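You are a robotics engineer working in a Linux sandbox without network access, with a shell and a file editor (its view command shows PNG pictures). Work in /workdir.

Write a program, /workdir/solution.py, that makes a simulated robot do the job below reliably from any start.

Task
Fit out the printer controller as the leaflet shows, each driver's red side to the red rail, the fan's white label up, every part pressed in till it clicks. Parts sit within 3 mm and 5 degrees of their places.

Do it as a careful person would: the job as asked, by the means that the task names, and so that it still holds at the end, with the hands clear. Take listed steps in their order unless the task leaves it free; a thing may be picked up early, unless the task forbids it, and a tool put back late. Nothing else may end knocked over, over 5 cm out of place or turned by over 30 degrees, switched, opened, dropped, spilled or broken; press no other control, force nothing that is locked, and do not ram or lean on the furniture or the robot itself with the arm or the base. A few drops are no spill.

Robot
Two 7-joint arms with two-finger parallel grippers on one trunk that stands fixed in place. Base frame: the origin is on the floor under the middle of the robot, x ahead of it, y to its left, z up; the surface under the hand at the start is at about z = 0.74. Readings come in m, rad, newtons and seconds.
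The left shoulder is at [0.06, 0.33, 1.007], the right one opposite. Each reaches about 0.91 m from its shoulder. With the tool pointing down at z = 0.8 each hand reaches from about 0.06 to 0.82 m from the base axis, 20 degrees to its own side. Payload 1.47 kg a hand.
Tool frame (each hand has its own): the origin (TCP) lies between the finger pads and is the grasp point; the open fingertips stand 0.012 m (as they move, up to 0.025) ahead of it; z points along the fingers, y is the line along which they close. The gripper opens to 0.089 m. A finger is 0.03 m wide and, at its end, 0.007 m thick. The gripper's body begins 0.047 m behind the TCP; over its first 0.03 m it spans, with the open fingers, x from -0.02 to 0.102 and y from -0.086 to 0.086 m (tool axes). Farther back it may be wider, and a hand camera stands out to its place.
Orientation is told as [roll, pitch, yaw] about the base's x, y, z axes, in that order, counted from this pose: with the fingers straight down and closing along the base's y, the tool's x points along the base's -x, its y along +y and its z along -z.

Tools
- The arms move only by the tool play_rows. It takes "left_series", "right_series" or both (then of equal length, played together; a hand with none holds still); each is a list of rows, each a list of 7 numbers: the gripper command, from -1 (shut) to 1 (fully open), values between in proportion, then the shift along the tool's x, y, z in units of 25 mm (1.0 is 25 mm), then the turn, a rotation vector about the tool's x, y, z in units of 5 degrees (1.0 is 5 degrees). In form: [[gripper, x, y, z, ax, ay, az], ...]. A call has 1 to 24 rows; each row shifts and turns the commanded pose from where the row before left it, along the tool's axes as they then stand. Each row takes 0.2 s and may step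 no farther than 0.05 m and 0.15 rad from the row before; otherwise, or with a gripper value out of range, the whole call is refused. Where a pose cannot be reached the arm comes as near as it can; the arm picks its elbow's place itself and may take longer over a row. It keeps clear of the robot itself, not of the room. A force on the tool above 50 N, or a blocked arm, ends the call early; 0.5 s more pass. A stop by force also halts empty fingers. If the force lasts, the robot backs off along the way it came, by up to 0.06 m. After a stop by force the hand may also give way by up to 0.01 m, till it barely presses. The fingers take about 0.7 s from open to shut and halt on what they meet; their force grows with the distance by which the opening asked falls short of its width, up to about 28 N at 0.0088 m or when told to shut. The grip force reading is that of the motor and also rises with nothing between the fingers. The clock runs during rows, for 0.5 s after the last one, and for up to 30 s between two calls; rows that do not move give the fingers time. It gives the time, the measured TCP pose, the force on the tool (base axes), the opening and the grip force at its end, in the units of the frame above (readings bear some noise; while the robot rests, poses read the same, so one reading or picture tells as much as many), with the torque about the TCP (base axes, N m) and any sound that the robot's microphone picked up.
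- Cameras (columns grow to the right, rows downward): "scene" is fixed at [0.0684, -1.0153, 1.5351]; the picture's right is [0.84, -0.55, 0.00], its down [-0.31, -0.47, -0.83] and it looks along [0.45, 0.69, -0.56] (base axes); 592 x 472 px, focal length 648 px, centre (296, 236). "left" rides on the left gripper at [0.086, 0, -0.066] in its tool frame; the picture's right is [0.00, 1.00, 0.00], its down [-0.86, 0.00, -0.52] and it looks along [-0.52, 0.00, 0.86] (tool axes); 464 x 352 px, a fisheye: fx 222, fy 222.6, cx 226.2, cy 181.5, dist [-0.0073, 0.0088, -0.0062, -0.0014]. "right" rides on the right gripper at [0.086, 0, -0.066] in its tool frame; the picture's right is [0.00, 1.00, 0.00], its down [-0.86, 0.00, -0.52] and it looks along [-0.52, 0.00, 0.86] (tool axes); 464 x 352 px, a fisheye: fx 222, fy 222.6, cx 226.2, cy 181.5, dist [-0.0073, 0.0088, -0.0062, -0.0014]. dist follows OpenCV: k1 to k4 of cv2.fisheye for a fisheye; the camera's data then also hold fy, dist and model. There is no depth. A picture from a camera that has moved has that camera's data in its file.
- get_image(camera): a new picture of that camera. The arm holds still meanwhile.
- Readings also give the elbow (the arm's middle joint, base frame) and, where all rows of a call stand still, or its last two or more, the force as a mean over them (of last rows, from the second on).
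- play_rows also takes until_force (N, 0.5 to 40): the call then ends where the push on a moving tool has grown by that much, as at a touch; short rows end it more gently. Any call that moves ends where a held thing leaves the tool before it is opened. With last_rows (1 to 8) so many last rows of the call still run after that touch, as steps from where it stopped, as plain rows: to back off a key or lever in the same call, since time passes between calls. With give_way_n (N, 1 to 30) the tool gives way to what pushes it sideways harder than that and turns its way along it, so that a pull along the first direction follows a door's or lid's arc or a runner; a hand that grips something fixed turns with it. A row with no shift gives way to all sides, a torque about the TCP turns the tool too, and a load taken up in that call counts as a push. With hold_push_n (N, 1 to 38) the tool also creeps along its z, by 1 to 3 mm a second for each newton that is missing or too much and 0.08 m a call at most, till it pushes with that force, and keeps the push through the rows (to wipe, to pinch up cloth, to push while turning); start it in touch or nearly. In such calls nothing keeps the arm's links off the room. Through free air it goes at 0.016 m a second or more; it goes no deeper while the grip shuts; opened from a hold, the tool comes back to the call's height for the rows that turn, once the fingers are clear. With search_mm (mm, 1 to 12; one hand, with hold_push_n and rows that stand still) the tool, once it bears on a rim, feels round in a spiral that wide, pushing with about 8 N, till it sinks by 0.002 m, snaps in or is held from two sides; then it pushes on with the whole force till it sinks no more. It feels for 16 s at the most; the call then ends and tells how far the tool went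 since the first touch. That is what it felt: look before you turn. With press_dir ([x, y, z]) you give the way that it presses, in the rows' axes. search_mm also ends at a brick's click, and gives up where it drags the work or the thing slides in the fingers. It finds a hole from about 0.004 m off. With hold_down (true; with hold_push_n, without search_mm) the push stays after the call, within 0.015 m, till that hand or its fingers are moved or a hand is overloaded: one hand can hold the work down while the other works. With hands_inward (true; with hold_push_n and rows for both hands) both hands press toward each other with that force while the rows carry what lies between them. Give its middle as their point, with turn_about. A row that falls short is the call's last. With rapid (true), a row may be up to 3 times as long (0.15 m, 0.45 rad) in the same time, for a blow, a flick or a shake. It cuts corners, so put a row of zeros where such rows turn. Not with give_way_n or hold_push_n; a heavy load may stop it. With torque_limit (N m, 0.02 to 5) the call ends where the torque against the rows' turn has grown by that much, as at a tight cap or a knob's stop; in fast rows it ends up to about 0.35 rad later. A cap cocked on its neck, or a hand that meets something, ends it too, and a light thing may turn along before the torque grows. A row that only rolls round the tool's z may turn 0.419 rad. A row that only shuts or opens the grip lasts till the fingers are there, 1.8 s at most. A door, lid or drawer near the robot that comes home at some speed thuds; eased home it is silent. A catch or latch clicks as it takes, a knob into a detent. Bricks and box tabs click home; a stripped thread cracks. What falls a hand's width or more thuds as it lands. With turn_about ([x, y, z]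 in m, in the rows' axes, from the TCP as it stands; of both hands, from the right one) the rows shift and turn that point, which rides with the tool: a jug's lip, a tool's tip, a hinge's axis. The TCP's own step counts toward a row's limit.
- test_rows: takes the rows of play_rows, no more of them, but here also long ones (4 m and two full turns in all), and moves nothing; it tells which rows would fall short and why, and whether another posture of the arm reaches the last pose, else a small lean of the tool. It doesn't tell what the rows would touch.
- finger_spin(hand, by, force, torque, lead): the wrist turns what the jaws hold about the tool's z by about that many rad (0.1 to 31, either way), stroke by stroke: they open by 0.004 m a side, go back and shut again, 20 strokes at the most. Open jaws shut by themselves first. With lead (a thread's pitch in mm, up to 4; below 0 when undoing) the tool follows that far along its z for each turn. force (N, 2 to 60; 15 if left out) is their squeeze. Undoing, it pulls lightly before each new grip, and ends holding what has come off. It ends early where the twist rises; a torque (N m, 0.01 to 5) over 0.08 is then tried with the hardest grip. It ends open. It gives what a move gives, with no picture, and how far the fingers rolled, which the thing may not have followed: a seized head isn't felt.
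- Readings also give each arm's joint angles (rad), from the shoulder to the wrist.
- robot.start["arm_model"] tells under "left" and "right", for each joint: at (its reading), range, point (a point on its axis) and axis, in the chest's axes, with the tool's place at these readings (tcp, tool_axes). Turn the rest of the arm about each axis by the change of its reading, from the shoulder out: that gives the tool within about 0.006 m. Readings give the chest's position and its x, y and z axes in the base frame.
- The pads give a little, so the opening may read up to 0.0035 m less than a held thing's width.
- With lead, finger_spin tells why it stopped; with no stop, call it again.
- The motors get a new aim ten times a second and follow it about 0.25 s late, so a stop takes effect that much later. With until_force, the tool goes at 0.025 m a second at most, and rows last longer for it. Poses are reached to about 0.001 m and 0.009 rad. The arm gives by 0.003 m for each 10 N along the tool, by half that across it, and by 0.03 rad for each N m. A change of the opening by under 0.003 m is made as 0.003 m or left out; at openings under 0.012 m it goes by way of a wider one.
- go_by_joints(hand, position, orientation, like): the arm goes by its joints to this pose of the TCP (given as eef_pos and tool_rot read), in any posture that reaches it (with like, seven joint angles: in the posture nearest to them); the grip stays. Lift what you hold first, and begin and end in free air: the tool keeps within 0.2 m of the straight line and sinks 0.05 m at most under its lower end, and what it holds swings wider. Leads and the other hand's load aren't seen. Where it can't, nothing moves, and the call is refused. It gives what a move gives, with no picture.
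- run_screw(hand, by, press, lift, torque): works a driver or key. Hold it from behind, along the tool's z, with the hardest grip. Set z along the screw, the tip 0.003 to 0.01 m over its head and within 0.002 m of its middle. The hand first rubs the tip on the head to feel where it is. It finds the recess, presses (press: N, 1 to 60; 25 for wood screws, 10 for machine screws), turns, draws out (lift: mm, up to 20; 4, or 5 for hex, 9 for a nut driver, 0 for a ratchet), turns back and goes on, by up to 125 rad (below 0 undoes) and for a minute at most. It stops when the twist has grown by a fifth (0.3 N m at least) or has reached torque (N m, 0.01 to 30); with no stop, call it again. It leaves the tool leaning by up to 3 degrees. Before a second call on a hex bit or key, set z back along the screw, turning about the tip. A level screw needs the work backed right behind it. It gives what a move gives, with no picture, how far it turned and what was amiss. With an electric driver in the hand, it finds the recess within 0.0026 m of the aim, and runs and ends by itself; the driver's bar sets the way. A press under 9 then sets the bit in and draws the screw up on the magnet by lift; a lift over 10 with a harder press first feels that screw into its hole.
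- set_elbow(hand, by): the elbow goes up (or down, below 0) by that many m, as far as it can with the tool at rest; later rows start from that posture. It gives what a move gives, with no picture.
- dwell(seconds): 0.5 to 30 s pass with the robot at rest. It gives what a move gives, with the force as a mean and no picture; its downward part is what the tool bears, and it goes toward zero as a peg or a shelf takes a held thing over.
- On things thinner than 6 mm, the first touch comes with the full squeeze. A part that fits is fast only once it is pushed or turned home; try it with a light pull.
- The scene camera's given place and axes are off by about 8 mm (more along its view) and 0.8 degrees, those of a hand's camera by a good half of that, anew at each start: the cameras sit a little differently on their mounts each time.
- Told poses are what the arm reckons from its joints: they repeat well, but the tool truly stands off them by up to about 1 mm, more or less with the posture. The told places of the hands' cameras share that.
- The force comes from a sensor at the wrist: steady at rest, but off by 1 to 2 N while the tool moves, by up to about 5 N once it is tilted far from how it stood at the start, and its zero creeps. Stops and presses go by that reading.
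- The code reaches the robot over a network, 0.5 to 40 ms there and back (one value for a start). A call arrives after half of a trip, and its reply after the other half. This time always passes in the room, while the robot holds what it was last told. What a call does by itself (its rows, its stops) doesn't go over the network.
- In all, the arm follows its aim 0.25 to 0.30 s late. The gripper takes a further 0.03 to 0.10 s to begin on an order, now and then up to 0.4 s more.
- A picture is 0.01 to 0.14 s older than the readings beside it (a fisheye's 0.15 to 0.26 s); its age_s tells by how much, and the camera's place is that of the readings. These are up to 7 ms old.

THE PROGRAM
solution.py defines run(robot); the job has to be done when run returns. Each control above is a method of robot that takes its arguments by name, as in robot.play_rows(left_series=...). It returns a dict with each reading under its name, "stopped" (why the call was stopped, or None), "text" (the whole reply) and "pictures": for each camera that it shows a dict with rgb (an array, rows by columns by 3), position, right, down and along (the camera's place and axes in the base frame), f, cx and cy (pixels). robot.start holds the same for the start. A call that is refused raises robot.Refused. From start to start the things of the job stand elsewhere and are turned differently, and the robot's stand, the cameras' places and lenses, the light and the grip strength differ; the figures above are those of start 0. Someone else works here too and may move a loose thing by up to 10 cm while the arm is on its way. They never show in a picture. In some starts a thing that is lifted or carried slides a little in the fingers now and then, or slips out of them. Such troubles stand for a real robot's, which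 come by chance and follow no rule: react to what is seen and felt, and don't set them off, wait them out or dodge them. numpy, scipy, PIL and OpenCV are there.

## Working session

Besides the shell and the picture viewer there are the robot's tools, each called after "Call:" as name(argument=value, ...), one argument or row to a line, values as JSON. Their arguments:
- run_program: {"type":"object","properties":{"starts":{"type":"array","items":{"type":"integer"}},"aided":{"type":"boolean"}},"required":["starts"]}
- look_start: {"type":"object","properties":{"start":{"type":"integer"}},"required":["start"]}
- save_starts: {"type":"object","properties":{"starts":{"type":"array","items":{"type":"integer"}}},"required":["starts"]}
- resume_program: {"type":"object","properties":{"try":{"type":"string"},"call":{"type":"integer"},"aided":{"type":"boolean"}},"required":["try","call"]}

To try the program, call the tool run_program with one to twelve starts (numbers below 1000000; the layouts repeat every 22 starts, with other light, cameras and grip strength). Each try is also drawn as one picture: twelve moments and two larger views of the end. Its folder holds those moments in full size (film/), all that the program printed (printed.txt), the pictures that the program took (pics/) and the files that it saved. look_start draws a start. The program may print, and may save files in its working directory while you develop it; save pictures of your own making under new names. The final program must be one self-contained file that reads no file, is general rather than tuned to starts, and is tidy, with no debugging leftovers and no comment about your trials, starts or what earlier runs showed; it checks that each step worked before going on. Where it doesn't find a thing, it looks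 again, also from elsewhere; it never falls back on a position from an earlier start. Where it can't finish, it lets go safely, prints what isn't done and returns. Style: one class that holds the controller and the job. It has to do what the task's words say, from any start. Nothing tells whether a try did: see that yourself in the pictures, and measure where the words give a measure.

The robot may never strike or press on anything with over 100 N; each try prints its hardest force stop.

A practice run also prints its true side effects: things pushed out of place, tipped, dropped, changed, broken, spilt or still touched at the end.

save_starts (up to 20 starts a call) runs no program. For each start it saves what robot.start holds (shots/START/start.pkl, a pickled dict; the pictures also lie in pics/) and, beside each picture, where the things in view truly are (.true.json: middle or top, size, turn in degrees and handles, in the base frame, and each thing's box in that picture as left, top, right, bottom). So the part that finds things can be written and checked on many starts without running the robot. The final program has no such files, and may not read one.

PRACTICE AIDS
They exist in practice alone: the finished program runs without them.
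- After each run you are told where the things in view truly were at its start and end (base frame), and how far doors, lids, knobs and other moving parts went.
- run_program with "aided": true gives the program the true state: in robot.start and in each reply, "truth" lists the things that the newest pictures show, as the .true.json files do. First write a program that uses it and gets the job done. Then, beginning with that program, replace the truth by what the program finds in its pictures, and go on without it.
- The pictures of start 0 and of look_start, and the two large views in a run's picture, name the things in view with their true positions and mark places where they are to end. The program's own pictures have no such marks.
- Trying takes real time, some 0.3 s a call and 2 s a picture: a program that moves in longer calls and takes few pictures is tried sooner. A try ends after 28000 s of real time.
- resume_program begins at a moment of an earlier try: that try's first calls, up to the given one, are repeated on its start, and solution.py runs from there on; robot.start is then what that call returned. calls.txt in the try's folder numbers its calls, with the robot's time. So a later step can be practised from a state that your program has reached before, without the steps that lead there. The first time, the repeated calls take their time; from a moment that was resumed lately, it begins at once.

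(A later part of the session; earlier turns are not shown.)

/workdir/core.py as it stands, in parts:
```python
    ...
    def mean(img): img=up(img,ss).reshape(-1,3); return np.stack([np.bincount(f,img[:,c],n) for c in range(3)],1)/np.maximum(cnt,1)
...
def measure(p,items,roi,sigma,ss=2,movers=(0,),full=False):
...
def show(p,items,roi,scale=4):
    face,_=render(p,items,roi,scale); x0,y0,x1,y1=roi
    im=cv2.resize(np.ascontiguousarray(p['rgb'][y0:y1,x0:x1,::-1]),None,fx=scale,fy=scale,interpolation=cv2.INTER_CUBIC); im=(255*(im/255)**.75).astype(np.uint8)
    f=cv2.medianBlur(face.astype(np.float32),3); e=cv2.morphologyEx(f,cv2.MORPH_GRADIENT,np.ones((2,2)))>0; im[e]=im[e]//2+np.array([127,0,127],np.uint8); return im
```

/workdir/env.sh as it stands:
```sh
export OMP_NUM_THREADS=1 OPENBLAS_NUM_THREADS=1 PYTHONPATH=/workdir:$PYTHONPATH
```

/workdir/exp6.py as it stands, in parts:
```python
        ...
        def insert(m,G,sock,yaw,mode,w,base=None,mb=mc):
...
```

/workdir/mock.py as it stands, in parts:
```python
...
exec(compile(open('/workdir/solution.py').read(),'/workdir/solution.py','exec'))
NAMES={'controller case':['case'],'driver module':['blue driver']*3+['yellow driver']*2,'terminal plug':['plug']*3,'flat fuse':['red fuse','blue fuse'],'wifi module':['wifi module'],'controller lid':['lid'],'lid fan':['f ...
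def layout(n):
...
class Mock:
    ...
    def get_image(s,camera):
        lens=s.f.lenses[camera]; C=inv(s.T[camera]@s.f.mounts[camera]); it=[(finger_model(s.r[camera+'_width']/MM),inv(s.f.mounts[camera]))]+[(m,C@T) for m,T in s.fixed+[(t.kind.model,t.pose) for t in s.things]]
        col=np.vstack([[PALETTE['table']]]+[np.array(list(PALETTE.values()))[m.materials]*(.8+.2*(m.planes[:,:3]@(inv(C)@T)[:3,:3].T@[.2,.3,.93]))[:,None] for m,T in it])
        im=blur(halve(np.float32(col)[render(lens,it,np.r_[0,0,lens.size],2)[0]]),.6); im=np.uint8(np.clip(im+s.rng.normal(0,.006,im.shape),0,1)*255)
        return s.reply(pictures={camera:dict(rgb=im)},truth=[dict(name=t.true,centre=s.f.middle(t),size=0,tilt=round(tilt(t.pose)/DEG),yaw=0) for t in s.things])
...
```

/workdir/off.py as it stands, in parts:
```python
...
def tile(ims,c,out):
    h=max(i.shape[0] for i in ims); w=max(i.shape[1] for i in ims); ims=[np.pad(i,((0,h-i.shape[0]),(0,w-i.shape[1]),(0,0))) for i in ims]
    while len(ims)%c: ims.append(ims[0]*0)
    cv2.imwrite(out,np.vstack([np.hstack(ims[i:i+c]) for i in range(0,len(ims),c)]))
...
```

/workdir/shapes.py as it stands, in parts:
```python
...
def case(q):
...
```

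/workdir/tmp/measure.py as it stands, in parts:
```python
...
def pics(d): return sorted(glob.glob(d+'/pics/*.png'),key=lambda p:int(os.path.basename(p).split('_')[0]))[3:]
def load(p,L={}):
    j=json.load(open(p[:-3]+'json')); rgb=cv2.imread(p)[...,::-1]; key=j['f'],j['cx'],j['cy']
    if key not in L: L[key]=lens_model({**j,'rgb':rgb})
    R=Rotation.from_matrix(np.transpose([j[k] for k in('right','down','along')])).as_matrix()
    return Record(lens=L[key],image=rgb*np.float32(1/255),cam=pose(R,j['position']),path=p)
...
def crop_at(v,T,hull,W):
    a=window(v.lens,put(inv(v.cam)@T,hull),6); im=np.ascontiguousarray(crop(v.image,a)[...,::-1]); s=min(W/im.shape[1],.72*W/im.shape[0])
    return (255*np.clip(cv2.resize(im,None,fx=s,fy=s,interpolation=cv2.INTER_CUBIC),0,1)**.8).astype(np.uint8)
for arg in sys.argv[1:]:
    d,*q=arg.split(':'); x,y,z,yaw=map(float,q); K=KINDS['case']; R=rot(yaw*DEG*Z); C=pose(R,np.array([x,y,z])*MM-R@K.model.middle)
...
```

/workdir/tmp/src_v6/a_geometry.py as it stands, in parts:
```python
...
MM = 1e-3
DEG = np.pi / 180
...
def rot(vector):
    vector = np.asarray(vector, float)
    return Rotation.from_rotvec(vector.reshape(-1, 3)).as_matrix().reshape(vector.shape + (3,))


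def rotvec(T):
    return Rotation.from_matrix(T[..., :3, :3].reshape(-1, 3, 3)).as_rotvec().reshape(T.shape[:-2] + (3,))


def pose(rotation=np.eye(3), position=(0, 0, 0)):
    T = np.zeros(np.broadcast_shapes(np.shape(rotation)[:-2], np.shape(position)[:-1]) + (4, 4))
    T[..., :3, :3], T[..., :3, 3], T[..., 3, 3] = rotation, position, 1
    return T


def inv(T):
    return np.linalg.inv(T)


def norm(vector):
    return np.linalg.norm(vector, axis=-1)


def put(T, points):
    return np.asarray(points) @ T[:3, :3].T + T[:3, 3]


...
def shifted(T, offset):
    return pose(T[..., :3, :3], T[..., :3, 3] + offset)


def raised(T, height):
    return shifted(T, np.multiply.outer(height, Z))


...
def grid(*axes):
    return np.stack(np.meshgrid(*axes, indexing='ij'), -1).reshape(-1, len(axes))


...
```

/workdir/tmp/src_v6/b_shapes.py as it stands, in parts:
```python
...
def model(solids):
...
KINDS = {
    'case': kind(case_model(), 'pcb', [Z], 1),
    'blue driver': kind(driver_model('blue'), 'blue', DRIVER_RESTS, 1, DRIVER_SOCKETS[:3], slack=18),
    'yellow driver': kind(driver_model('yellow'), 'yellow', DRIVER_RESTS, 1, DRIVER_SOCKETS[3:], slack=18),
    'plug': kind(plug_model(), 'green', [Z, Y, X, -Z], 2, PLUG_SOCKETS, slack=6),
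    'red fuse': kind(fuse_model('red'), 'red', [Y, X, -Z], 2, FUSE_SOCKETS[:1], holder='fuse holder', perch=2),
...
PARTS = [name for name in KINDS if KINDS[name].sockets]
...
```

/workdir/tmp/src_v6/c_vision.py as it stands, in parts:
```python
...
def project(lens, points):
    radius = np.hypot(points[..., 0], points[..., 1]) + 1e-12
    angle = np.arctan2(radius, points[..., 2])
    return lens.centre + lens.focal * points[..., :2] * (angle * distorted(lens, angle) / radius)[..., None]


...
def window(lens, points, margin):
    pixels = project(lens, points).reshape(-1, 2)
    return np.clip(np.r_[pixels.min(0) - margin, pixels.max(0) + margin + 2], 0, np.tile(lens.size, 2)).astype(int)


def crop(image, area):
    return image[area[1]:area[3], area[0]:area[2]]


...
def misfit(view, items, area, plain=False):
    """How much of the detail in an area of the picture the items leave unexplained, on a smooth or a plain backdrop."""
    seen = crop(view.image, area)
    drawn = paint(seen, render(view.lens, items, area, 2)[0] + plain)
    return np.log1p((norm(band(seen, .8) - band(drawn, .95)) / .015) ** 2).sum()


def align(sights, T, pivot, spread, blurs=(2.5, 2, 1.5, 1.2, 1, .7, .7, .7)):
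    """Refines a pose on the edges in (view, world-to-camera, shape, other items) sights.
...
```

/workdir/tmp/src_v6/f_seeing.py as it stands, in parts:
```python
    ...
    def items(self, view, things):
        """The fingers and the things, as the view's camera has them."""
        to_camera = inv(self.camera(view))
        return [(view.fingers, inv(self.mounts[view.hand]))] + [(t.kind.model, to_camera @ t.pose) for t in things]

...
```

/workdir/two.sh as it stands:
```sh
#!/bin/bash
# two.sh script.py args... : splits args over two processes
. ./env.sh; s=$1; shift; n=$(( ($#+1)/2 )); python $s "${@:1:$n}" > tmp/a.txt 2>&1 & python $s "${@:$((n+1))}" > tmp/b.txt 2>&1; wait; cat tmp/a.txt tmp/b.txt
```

View /workdir/tmp/show.png

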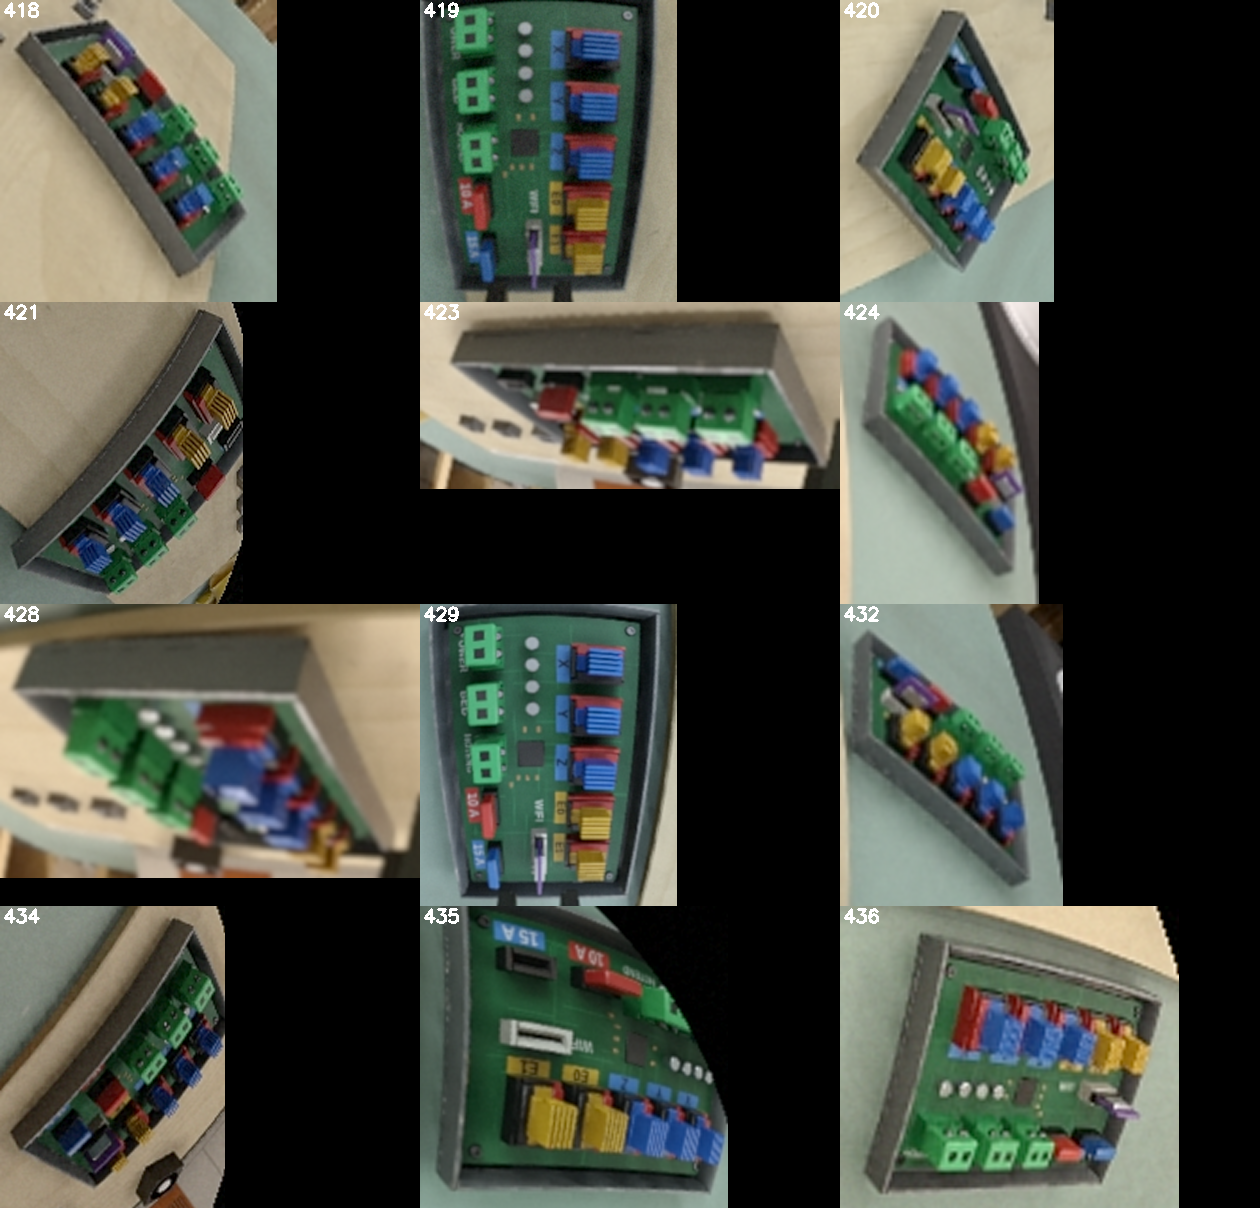

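View /workdir/tmp/show2.png

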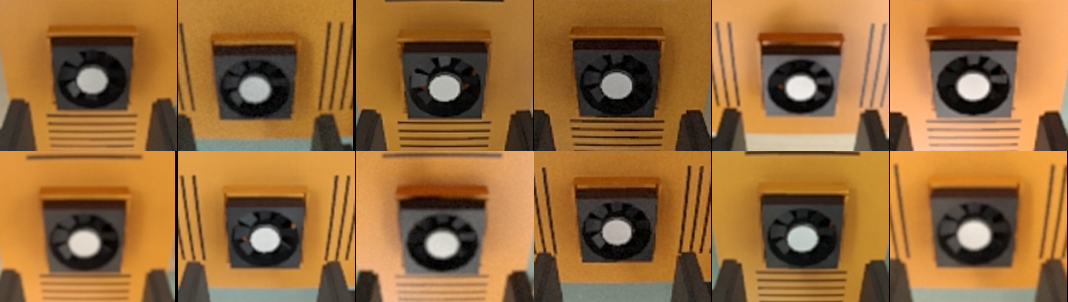

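```bash
cd /workdir; . ./env.sh; python - <<'E'
s=open('tmp/measure.py').read()
a=s.index("for arg in sys.argv[1:]:")
s=s[:a]+'''def orange(v):
    h=cv2.cvtColor(np.uint8(v.image*255),cv2.COLOR_RGB2HSV)[60:250,130:330]
    return ((h[...,0]>8)&(h[...,0]<21)&(h[...,1]>150)&(h[...,2]>70)).mean()
def sees(v,p):
    q=put(inv(v.cam),p); u=project(v.lens,q)
    return q[2]>0 and norm(q)<.24 and (v.cam[2,3]-p[2])/norm(q)>.55 and 60<u[0]<400 and 15<u[1]<245
for arg in sys.argv[1:]:
    d,*q=arg.split(':'); x,y,z,yaw=map(float,q); K=KINDS['case']; R=rot(yaw*DEG*Z); C=pose(R,np.array([x,y,z])*MM-R@K.model.middle)
    P=pics('runs/'+d); V=[load(p) for p in P[-70:]]
    seats=[(n,pose(position=np.array([*s,.5])*MM)) for n in PARTS[:-2] for s in KINDS[n].sockets]
    wifi=put(C@seats[-1][1],.014*Z); last=max(i for i,v in enumerate(V) if sees(v,wifi) and orange(v)<.15 and v.cam[2,3]-C[2,3]<.16 and v.cam[2,2]<-.8 and abs(project(v.lens,put(inv(v.cam),wifi))[0]-226)<25)
    near=[v for v in V[:last+1] if v.cam[2,2]<-.8 and norm((v.cam[:3,3]-C[:3,3])[:2])<.17 and v.cam[2,3]-C[2,3]<.18]
    def placed(v):
        if not hasattr(v,'case'):
            tc=inv(v.cam); T=C; K0=K.model; fits=[]
            for o in (np.zeros(3),*(.005*np.r_[np.eye(3),-np.eye(3)])):
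                T=shifted(C,o); parts=lambda T:[(KINDS[n].model,tc@T@s) for n,s in seats]
                for blurs in((4,4,3),(2.5,2,1.5,1.2,1,.7,.7)): T=align([(v,tc,K0,parts(T))],T,pose(np.eye(3),T[:3,3]),(8,8,8,2,2,3),blurs)
                fits.append((misfit(v,[(K0,tc@T)]+parts(T),window(v.lens,put(tc@C,K0.points),4),True),T))
                if len(fits)==3 and np.ptp([f[1][:3,3] for f in fits],axis=0).max()<.0007: break
            v.case=tc@min(fits,key=lambda f:f[0])[1]
        return v
    out=[]
    for i,(n,s) in enumerate(seats):
        M=KINDS[n].model; S=[placed(v) for v in near if sees(v,put(C@s,M.middle))][-1:] if 0 else [placed(v) for v in [v for v in near if sees(v,put(C@s,M.middle))][-1:]]
        if not S: out.append((np.nan,np.nan)); continue
        rest=lambda v:[(K.model,v.case)]+[(KINDS[m].model,v.case@t) for k,(m,t) in enumerate(seats) if k!=i]; fits=[]
        for h in(0,.003,.006):
            T0=raised(s,h); T=align([(v,v.case,M,rest(v)) for v in S],T0,pose(np.eye(3),put(T0,M.middle)),(1.5,1.5,6,4,4,8))
            fits.append((sum(misfit(v,[(M,v.case@T)]+rest(v),window(v.lens,put(v.case@s,M.points),8),True) for v in S),T))
        T=min(fits,key=lambda f:f[0])[1]; out.append((norm(put(T,M.middle)-put(s,M.middle))*1e3,norm(rotvec(inv(s)@T))/DEG))
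    out=np.array(out); print(d,os.path.basename(V[last].path),'mm',out[:,0].round(1),'max deg %.1f'%np.nanmax(out[:,1]),flush=True)
    a=crop_at(V[last],C,K.hull,420); b=crop_at(V[-1],raised(C,.048),KINDS['fan'].hull*[1.8,1.8,1]-[0,0,.01],210)
    cv2.putText(a,d[-3:],(3,16),0,.6,(255,255,255),2); cv2.imwrite('tmp/m_%s_a.png'%d,a); cv2.imwrite('tmp/m_%s_b.png'%d,b)
'''
open('tmp/measure.py','w').write(s)
E
A=""; for s in 418:610:-120:762:-21 419:628:19:762:-91 420:600:-47:762:46 421:553:-71:762:12 423:549:-40:762:-90 424:350:-5:750:163 428:553:-23:762:-4 429:551:25:750:-90 432:426:-32:750:-8 434:603:-150:762:-90 435:465:-7:750:3 436:553:-81:750:-89; do A="$A 023_start$s"; done; timeout 570 ./two.sh tmp/measure.py $A
python - <<'E'
from off import *
tile([cv2.imread(p) for p in sorted(glob.glob('tmp/m_023_*_a.png'))],3,'tmp/show.png')
E
```

```text
023_start418 858_right.png mm [3.2 2.7 6.4 1.8 4.1 1.3 2.1 5.9 0.6 2.2 0.4] max deg 1.8
023_start419 1111_left.png mm [4.7 4.4 5.1 4.7 4.7 3.6 4.1 3.7 4.3 2.6 2.8] max deg 1.2
023_start420 844_left.png mm [5.  3.3 4.1 3.8 3.3 0.9 2.2 2.9 2.  1.9 2. ] max deg 1.1
023_start421 934_right.png mm [1.6 3.  5.7 2.1 3.3 1.6 1.1 0.1 1.6 1.3 0.6] max deg 1.6
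023_start423 795_right.png mm [3.3 3.3 3.1 3.4 3.9 1.9 2.1 0.  0.7 2.6 2. ] max deg 1.3
023_start424 785_left.png mm [4.6 4.4 6.2 0.6 0.9 1.9 3.2 1.7 8.8 1.3 1.3] max deg 2.7
023_start428 837_left.png mm [3.3 3.5 5.4 3.1 3.3 1.  1.3 5.8 0.7 2.8 0.2] max deg 1.3
023_start429 1080_left.png mm [3.7 4.7 4.1 4.  3.9 2.6 3.6 2.6 2.3 2.3 1.2] max deg 1.0
023_start432 815_left.png mm [5.3 5.7 3.8 2.  2.3 1.9 3.4 2.9 3.8 2.4 1. ] max deg 1.0
023_start434 964_right.png mm [4.3 5.4 4.6 4.2 3.6 2.3 4.1 3.1 2.9 1.6 1.1] max deg 0.7
023_start435 1053_left.png mm [4.5 4.4 6.2 2.7 3.4 2.9 3.3 6.1 6.9 2.4 3.8] max deg 1.6
023_start436 1149_left.png mm [3.7 3.4 4.  3.6 3.4 3.2 2.9 2.7 1.  2.1 1.3] max deg 1.1
```

```bash
cd /workdir; . ./env.sh; sed -i 's/(1.5,1.5,6,4,4,8))/(.02,.02,6,4,4,8))/; s/out.append((norm(put(T,M.middle)-put(s,M.middle))\*1e3,/out.append(((put(T,M.middle)-put(s,M.middle))[2]*1e3,/' tmp/measure.py
A=""; for s in 418:610:-120:762:-21 419:628:19:762:-91 420:600:-47:762:46 421:553:-71:762:12 423:549:-40:762:-90 424:350:-5:750:163 428:553:-23:762:-4 429:551:25:750:-90 432:426:-32:750:-8 434:603:-150:762:-90 435:465:-7:750:3 436:553:-81:750:-89; do A="$A 023_start$s"; done; timeout 570 ./two.sh tmp/measure.py $A
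```

```text
023_start418 858_right.png mm [3.7 2.9 6.4 2.  3.5 1.1 1.8 5.9 6.5 2.  0.4] max deg 1.9
023_start419 1111_left.png mm [4.4 4.3 4.5 4.2 4.6 2.2 3.1 2.9 3.  2.5 1.7] max deg 2.3
023_start420 844_left.png mm [2.9 2.4 3.  3.  3.2 2.2 2.8 0.2 2.  1.9 1.9] max deg 3.5
023_start421 934_right.png mm [1.6 3.2 5.6 1.9 3.1 1.8 1.1 2.7 1.7 1.5 0.3] max deg 1.8
023_start423 795_right.png mm [2.6 2.6 3.3 3.5 3.2 1.2 2.2 0.  7.9 2.6 1.3] max deg 2.9
023_start424 785_left.png mm [ 3.5  3.4  5.8  0.2  1.8  1.7  1.4  1.1  8.8  2.8 -1.5] max deg 2.4
023_start428 837_left.png mm [3.2 2.4 5.4 1.4 3.1 0.5 1.4 5.8 0.9 2.8 0.1] max deg 3.0
023_start429 1080_left.png mm [2.7 2.4 2.8 1.  3.5 3.1 2.9 1.2 2.3 2.  1.2] max deg 2.5
023_start432 815_left.png mm [3.  4.8 1.9 1.4 2.1 2.2 2.5 2.1 2.3 1.5 0.5] max deg 1.9
023_start434 964_right.png mm [3.1 2.7 2.8 3.7 3.2 2.4 3.2 1.7 1.5 1.3 1.1] max deg 1.6
023_start435 1053_left.png mm [3.8 3.1 6.2 2.4 3.1 4.  4.1 6.2 6.9 2.3 3.8] max deg 1.9
023_start436 1149_left.png mm [2.7 3.6 3.  1.4 2.8 2.1 2.6 1.2 1.4 2.  1.5] max deg 1.9
```

View /workdir/tmp/show.png

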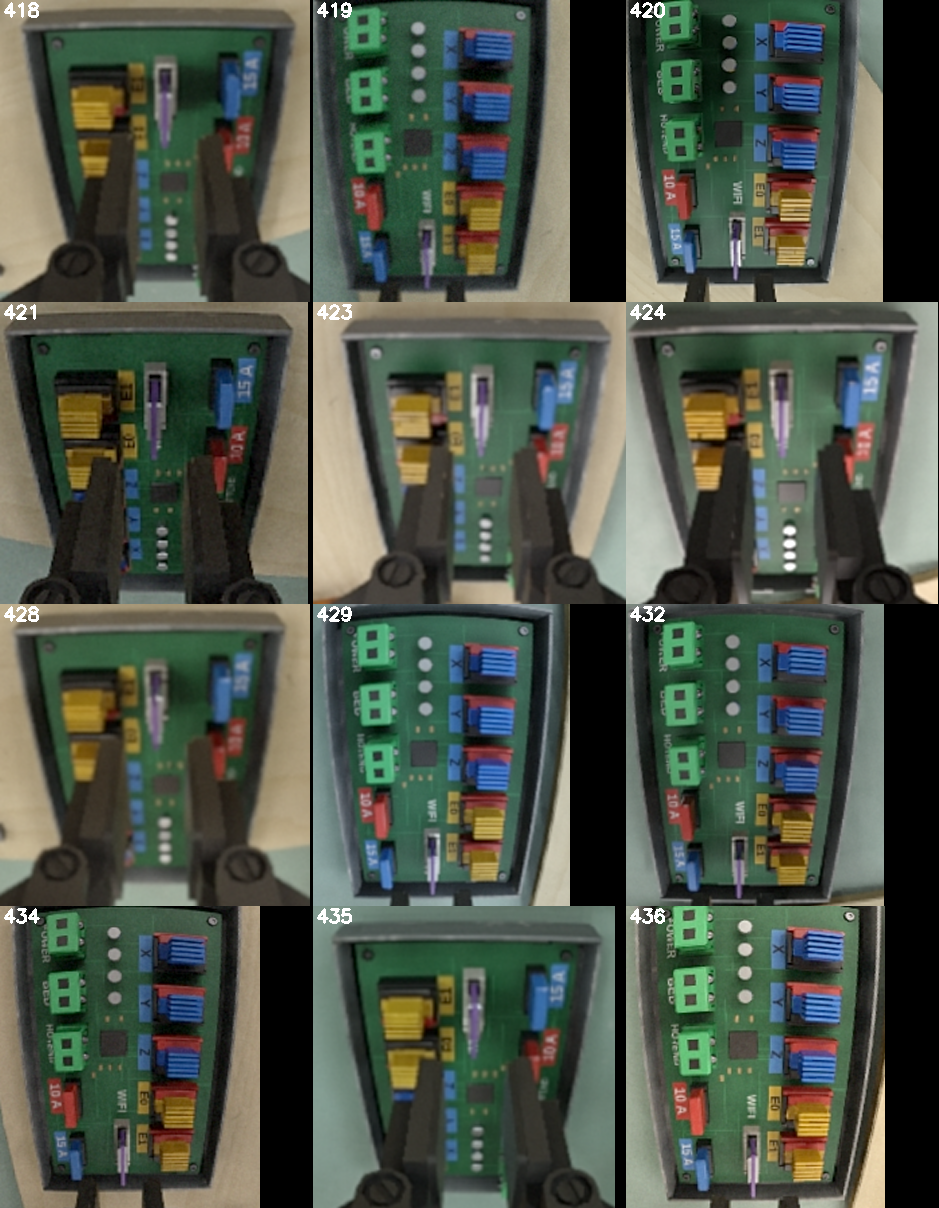

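```bash
cd /workdir; . ./env.sh; cat > tmp/seatz.py <<'E'
import sys; sys.path.insert(0,'/workdir')
from off import *
import collections
R=collections.defaultdict(list); shown=0
for d in sorted(glob.glob('runs/020_start*/log.pkl')):
    D=pickle.load(open(d,'rb')); last={}
    for l in D['log']:
        tr=l['truth'] or []
        if shown<1 and any('size' not in k for k in tr): shown+=1; print([k for k in tr if 'size' not in k][:4]); print([k for k in tr if 'size' in k][:2])
        c=[k for k in tr if k['name']=='controller case']
        if not c: continue
        c=c[0]; C=pose(rot(c['yaw']*DEG*Z),c['centre'])
        for k in tr:
            if 'size' in k and k is not c:
                p=put(inv(C),k['centre'])*1e3
                for n in PARTS:
                    for s in KINDS[n].sockets:
                        if n.split()[-1].replace('module','wifi') in k['name'].replace('lid fan','fan') and norm(p[:2]-s)<4 and k['tilt']<10 and p[2]<(60 if n=='fan' else 30 if n=='lid' else 20): last[n,s]=(norm(p[:2]-s),p[2],k['tilt'],k['size'][2]*1e3)
    for (n,s),v in last.items(): R[n.split()[-1]].append(v)
for n,v in R.items(): v=np.array(v); print(n,len(v),'side max %.1f'%v[:,0].max(),'z over case middle',np.unique(v[:,1].round(1),return_counts=True),'tilt max',v[:,2].max(),'size z',np.unique(v[:,3]))
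E
python tmp/seatz.py; grep -l -i "place\|goal\|end" shots/0/pics/*.json start0/pics/*.json; python -c "
import json;d=json.load(open('shots/0/pics/000_scene.true.json'));print(str(d)[:1500])"
```

```text
[{'name': 'microfibre cloth', 'centre': [0.608, -0.513, 0.76], 'corners': [[0.691, -0.538, 0.741], [0.673, -0.41, 0.741], [0.579, -0.423, 0.755], [0.553, -0.582, 0.741]], 'top_z': 0.797, 'own_corners': [[0.596, -0.498, 0.741], [0.553, -0.582, 0.741], [0.68, -0.527, 0.741], [0.673, -0.41, 0.741]], 'lies_open': 0.22}]
[{'name': 'controller case', 'centre': [0.549, -0.04, 0.762], 'size': [0.168, 0.108, 0.02], 'yaw': -90.0, 'tilt': 0, 'foot_top_z': [0.752, 0.772]}, {'name': 'driver module', 'centre': [0.688, -0.232, 0.76], 'size': [0.017, 0.021, 0.023], 'yaw': -59.0, 'tilt': 103, 'foot_top_z': [0.749, 0.771]}]
driver 60 side max 1.0 z over case middle (array([13., 14.]), array([25, 35])) tilt max 1.0 size z [23.]
plug 36 side max 1.1 z over case middle (array([12., 13.]), array([ 9, 27])) tilt max 1.0 size z [23.]
fuse 24 side max 1.0 z over case middle (array([11.]), array([24])) tilt max 1.0 size z [20.]
module 12 side max 1.0 z over case middle (array([15.]), array([12])) tilt max 0.0 size z [28.]
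lid 12 side max 0.0 z over case middle (array([26.]), array([12])) tilt max 0.0 size z [44.]
fan 12 side max 0.0 z over case middle (array([47.]), array([12])) tilt max 0.0 size z [20.]
{'time_s': 0.0, 'things': [{'name': 'controller case', 'centre': [0.506, -0.087, 0.759], 'size': [0.168, 0.108, 0.02], 'yaw': -21.0, 'tilt': 6, 'foot_top_z': [0.739, 0.779], 'box': [181, 244, 273, 301]}, {'name': 'driver module', 'centre': [0.741, -0.33, 0.76], 'size': [0.017, 0.021, 0.023], 'yaw': 149.0, 'tilt': 103, 'foot_top_z': [0.749, 0.771], 'box': [391, 292, 405, 306]}, {'name': 'driver module', 'centre': [0.482, -0.32, 0.748], 'size': [0.017, 0.021, 0.023], 'yaw': -62.0, 'tilt': 103, 'foot_top_z': [0.737, 0.759], 'box': [267, 343, 284, 360]}, {'name': 'driver module', 'centre': [0.614, -0.224, 0.76], 'size': [0.017, 0.021, 0.023], 'yaw': 163.0, 'tilt': 103, 'foot_top_z': [0.749, 0.771], 'box': [303, 284, 318, 297]}, {'name': 'driver module', 'centre': [0.462, -0.241, 0.748], 'size': [0.017, 0.021, 0.023], 'yaw': 35.0, 'tilt': 103, 'foot_top_z': [0.737, 0.759], 'box': [236, 323, 250, 337]}, {'name': 'driver module', 'centre': [0.563, -0.375, 0.76], 'size': [0.017, 0.021, 0.023], 'yaw': -169.0, 'tilt': 103, 'foot_top_z': [0.749, 0.771], 'box': [326, 340, 343, 357]}, {'name': 'terminal plug', 'centre': [0.653, -0.437, 0.751], 'size': [0.018, 0.013, 0.023], 'yaw': -6.0, 'tilt': 180, 'foot_top_z': [0.74, 0.763], 'box': [391, 348, 404, 364]}, {'name': 'terminal plug', 'centre': [0.751, -0.383, 0.758], 'size': [0.018, 0.013, 0.023], 'yaw': 13.0, 'tilt': 90, 'foot_top_z': [0.752, 0.765], 'box': [414, 308, 429, 322]}, {'name': 'terminal plug', 'centre': [0.764, -0.257, 0.758],
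```

```bash
cd /workdir; . ./env.sh; ls runs/01[7-9]*/trace.txt runs/02*/trace.txt 2>/dev/null; python - <<'E'
s=open('tmp/measure.py').read()
s=s.replace("and 60<u[0]<400 and 15<u[1]<245","and 60<u[0]<400 and 15<u[1]<(245 if wide else 200)").replace("def sees(v,p):","def sees(v,p,wide=False):").replace("sees(v,wifi)","sees(v,wifi,True)")
s=s.replace("S=[placed(v) for v in near if sees(v,put(C@s,M.middle))][-1:] if 0 else [placed(v) for v in [v for v in near if sees(v,put(C@s,M.middle))][-1:]]","S=[placed(v) for v in [v for v in near if sees(v,put(C@s,M.middle),n=='wifi module')][-1:]]")
s=s.replace("P[-70:]","P[-110:]")
s=s.replace("out=np.array(out);","out=np.array(out); out[:,0]-=[2.9]*5+[2.4]*3+[1.4,1.4,1.1];")
open('tmp/measure.py','w').write(s)
E
A=""; for s in 418:610:-120:762:-21 419:628:19:762:-91 420:600:-47:762:46 421:553:-71:762:12 423:549:-40:762:-90 424:350:-5:750:163 428:553:-23:762:-4 429:551:25:750:-90 432:426:-32:750:-8 434:603:-150:762:-90 435:465:-7:750:3 436:553:-81:750:-89; do A="$A 023_start$s"; done; timeout 570 ./two.sh tmp/measure.py $A
```

```text
023_start418 858_right.png mm [ 0.8 -2.2 -2.7  0.5  0.6 -0.6 -1.6 -1.1  0.8  0.6 -0.7] max deg 2.8
023_start419 1111_left.png mm [ 1.5  1.4  1.6  1.3  1.7 -0.2  0.7  0.5  1.6  1.1  0.6] max deg 2.3
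023_start420 844_left.png mm [-0.  -0.5  0.1  0.1  0.3 -0.2  0.4 -2.2  0.6  0.5  0.8] max deg 3.5
023_start421 934_right.png mm [-1.3 -0.8 -0.   0.   0.2 -0.5 -0.7 -1.3  0.5  0.1 -0.8] max deg 1.8
023_start423 795_right.png mm [-0.3 -0.3 -0.2 -0.   0.3 -1.2 -0.2 -1.6  5.8  1.2  0.2] max deg 2.9
023_start424 785_left.png mm [ 0.6  0.5  1.1  1.1 -1.1 -0.7 -1.  -1.3  0.1  1.4 -2.6] max deg 2.3
023_start428 837_left.png mm [-0.2 -0.5  0.3 -0.3  0.2 -1.9 -1.8 -1.6  0.8  1.4 -1. ] max deg 2.1
023_start429 1080_left.png mm [-0.2 -0.5 -0.1 -1.9  0.6  0.7  0.5 -1.2  0.9  0.6  0.1] max deg 2.5
023_start432 815_left.png mm [ 0.1  1.9 -1.  -1.5 -0.8 -0.2  0.1 -0.3  0.9  0.1 -0.6] max deg 1.9
023_start434 964_right.png mm [ 0.2 -0.2 -0.1  0.8  0.3 -0.   0.8 -0.7  0.1 -0.1  0. ] max deg 1.6
023_start435 1053_left.png mm [ 0.9  0.2  0.5 -0.9  0.2  1.6  1.7 -0.   0.8  0.9  2.7] max deg 1.9
023_start436 1149_left.png mm [-0.2  0.7  0.1 -1.5 -0.1 -0.3  0.2 -1.2 -0.   0.6  0.4] max deg 1.9
```

```bash
cd /workdir; . ./env.sh; cat > tmp/one.py <<'E'
src=open('tmp/measure.py').read(); exec(src[:src.index('for arg in sys.argv')])
K=KINDS['case']; R=rot(-90*DEG*Z); C=pose(R,np.array([549,-40,762])*MM-R@K.model.middle); p=put(C,np.array([24,-29,10])*MM); ims=[]
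for f in pics('runs/023_start423')[-34:]:
    v=load(f); q=put(inv(v.cam),p); u=project(v.lens,q)
    if q[2]>0 and norm(q)<.26 and 20<u[0]<440 and 15<u[1]<300:
        a=window(v.lens,put(inv(v.cam),p+grid(*[(-.022,.022)]*3)),2); im=cv2.resize(np.ascontiguousarray(crop(v.image,a)[...,::-1]),(240,240),interpolation=cv2.INTER_CUBIC); im=(255*np.clip(im,0,1)**.8).astype(np.uint8)
        cv2.putText(im,os.path.basename(f)[:-4]+' row %d'%u[1],(3,14),0,.5,(255,255,255),1); ims.append(im)
tile(ims[-15:],5,'tmp/show.png')
E
python tmp/one.py; grep -n "get_image" runs/023_start423/calls.txt | tail -22 | awk '{printf "%s ",$1}'
```

```text
656:656 664:664 675:675 682:682 687:687 697:697 707:707 710:710 714:714 719:719 729:729 738:738 741:741 744:744 751:751 761:761 771:771 774:774 778:778 786:786 796:796 806:806 
```

View /workdir/tmp/show.png

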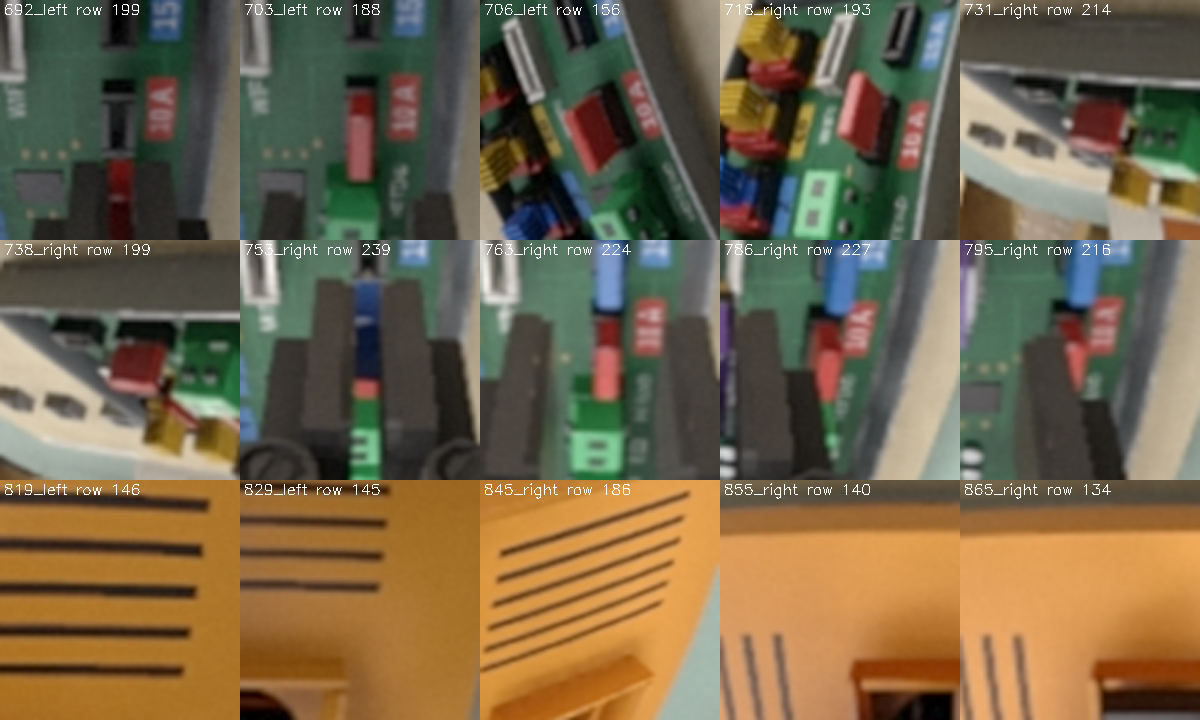

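```bash
cd /workdir; cmp runs/023_start423/solution.py tmp/clean_v6.py && echo "v6 is what ran"; cat > solution.py <<'E'
def run(robot):
    seen = {}
    for camera in ('right', 'left', 'scene'):
        for k in robot.get_image(camera=camera).get('truth') or []:
            if 'size' in k and ('fuse' in k['name'] or 'case' in k['name'] or 'wifi' in k['name']):
                seen[tuple(k['centre'])] = (k['name'], k['yaw'], k['tilt'])
    print(seen)
E
sed -n 768,776p runs/023_start423/calls.txt
```

```text
v6 is what ran
768 1192.6 s play_rows
769 1193.4 s go_by_joints
770 1194.5 s play_rows
771 1194.5 s get_image
772 1196.3 s go_by_joints
773 1197.6 s play_rows
774 1197.6 s get_image
775 1198.8 s play_rows
776 1200.7 s go_by_joints
```

Call:
resume_program(
  try="023_start423",
  call=741,
  aided=true,
)

```text
start 423: the program ran to its end; ended at 1138 s after 3 calls; force stops 0; side effects: none; picture: runs/024_start423/film.png
truly, at the start (base frame, m): controller case middle [0.549, -0.04, 0.762], turned -90.0 degrees; driver module middle [0.688, -0.232, 0.76], turned -59.0 degrees; driver module middle [0.448, 0.074, 0.748], turned 52.0 degrees; driver module middle [0.695, -0.27, 0.76], turned 18.0 degrees; driver module middle [0.427, -0.147, 0.748], turned -161.0 degrees; driver module middle [0.544, -0.344, 0.76], turned -15.0 degrees; terminal plug middle [0.598, -0.17, 0.758], turned 44.0 degrees; terminal plug middle [0.597, -0.307, 0.758], turned 3.0 degrees; terminal plug middle [0.705, -0.17, 0.758], turned -166.0 degrees; flat fuse middle [0.428, 0.007, 0.743], turned -20.0 degrees; flat fuse middle [0.406, -0.03, 0.743], turned 176.0 degrees; wifi module middle [0.504, 0.195, 0.767], turned -90.0 degrees; controller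 lid middle [0.643, 0.157, 0.774], turned 28.0 degrees; lid fan middle [0.684, -0.103, 0.762], turned -19.0 degrees; controller kit board middle [0.609, -0.04, 0.75], turned -90.0 degrees; microfibre cloth middle [0.608, -0.513, 0.76], its own corners [[0.596, -0.498, 0.741], [0.553, -0.582, 0.741], [0.68, -0.527, 0.741], [0.673, -0.41, 0.741]], 22% lying open
truly, at the end (base frame, m): controller case middle [0.549, -0.04, 0.762], turned -90.0 degrees; driver module middle [0.574, -0.014, 0.775], turned -90.0 degrees; driver module middle [0.574, 0.012, 0.775], turned -90.0 degrees; driver module middle [0.574, -0.04, 0.776], turned -90.0 degrees; driver module middle [0.574, -0.066, 0.775], turned -90.0 degrees; driver module middle [0.574, -0.092, 0.776], turned -90.0 degrees; terminal plug middle [0.522, -0.034, 0.775], turned 90.0 degrees; terminal plug middle [0.522, -0.007, 0.775], turned -90.0 degrees; terminal plug middle [0.522, 0.02, 0.774], turned 90.0 degrees; flat fuse middle [0.52, -0.064, 0.773], turned 90.0 degrees; flat fuse middle [0.52, -0.097, 0.773], turned 90.0 degrees; wifi module middle [0.547, -0.092, 0.777], turned -90.0 degrees; controller lid middle [0.643, 0.157, 0.774], turned 28.0 degrees; lid fan middle [0.684, -0.103, 0.762], turned -19.0 degrees; controller kit board middle [0.609, -0.04, 0.75], turned -90.0 degrees; leaflet middle [0.87, -0.081, 0.873], turned -90.0 degrees
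{(0.549, -0.04, 0.762): ('controller case', -90.0, 0), (0.52, -0.064, 0.773): ('flat fuse', 90.0, 0), (0.52, -0.097, 0.773): ('flat fuse', 90.0, 0), (0.547, -0.092, 0.777): ('wifi module', -90.0, 1)}
```

```bash
cd /workdir; cp tmp/clean_v6.py solution.py; wc -l solution.py
```

```text
1813 solution.py
```

```bash
cd /workdir; cmp solution.py tmp/clean_v6.py && echo same
```

```text
same
```

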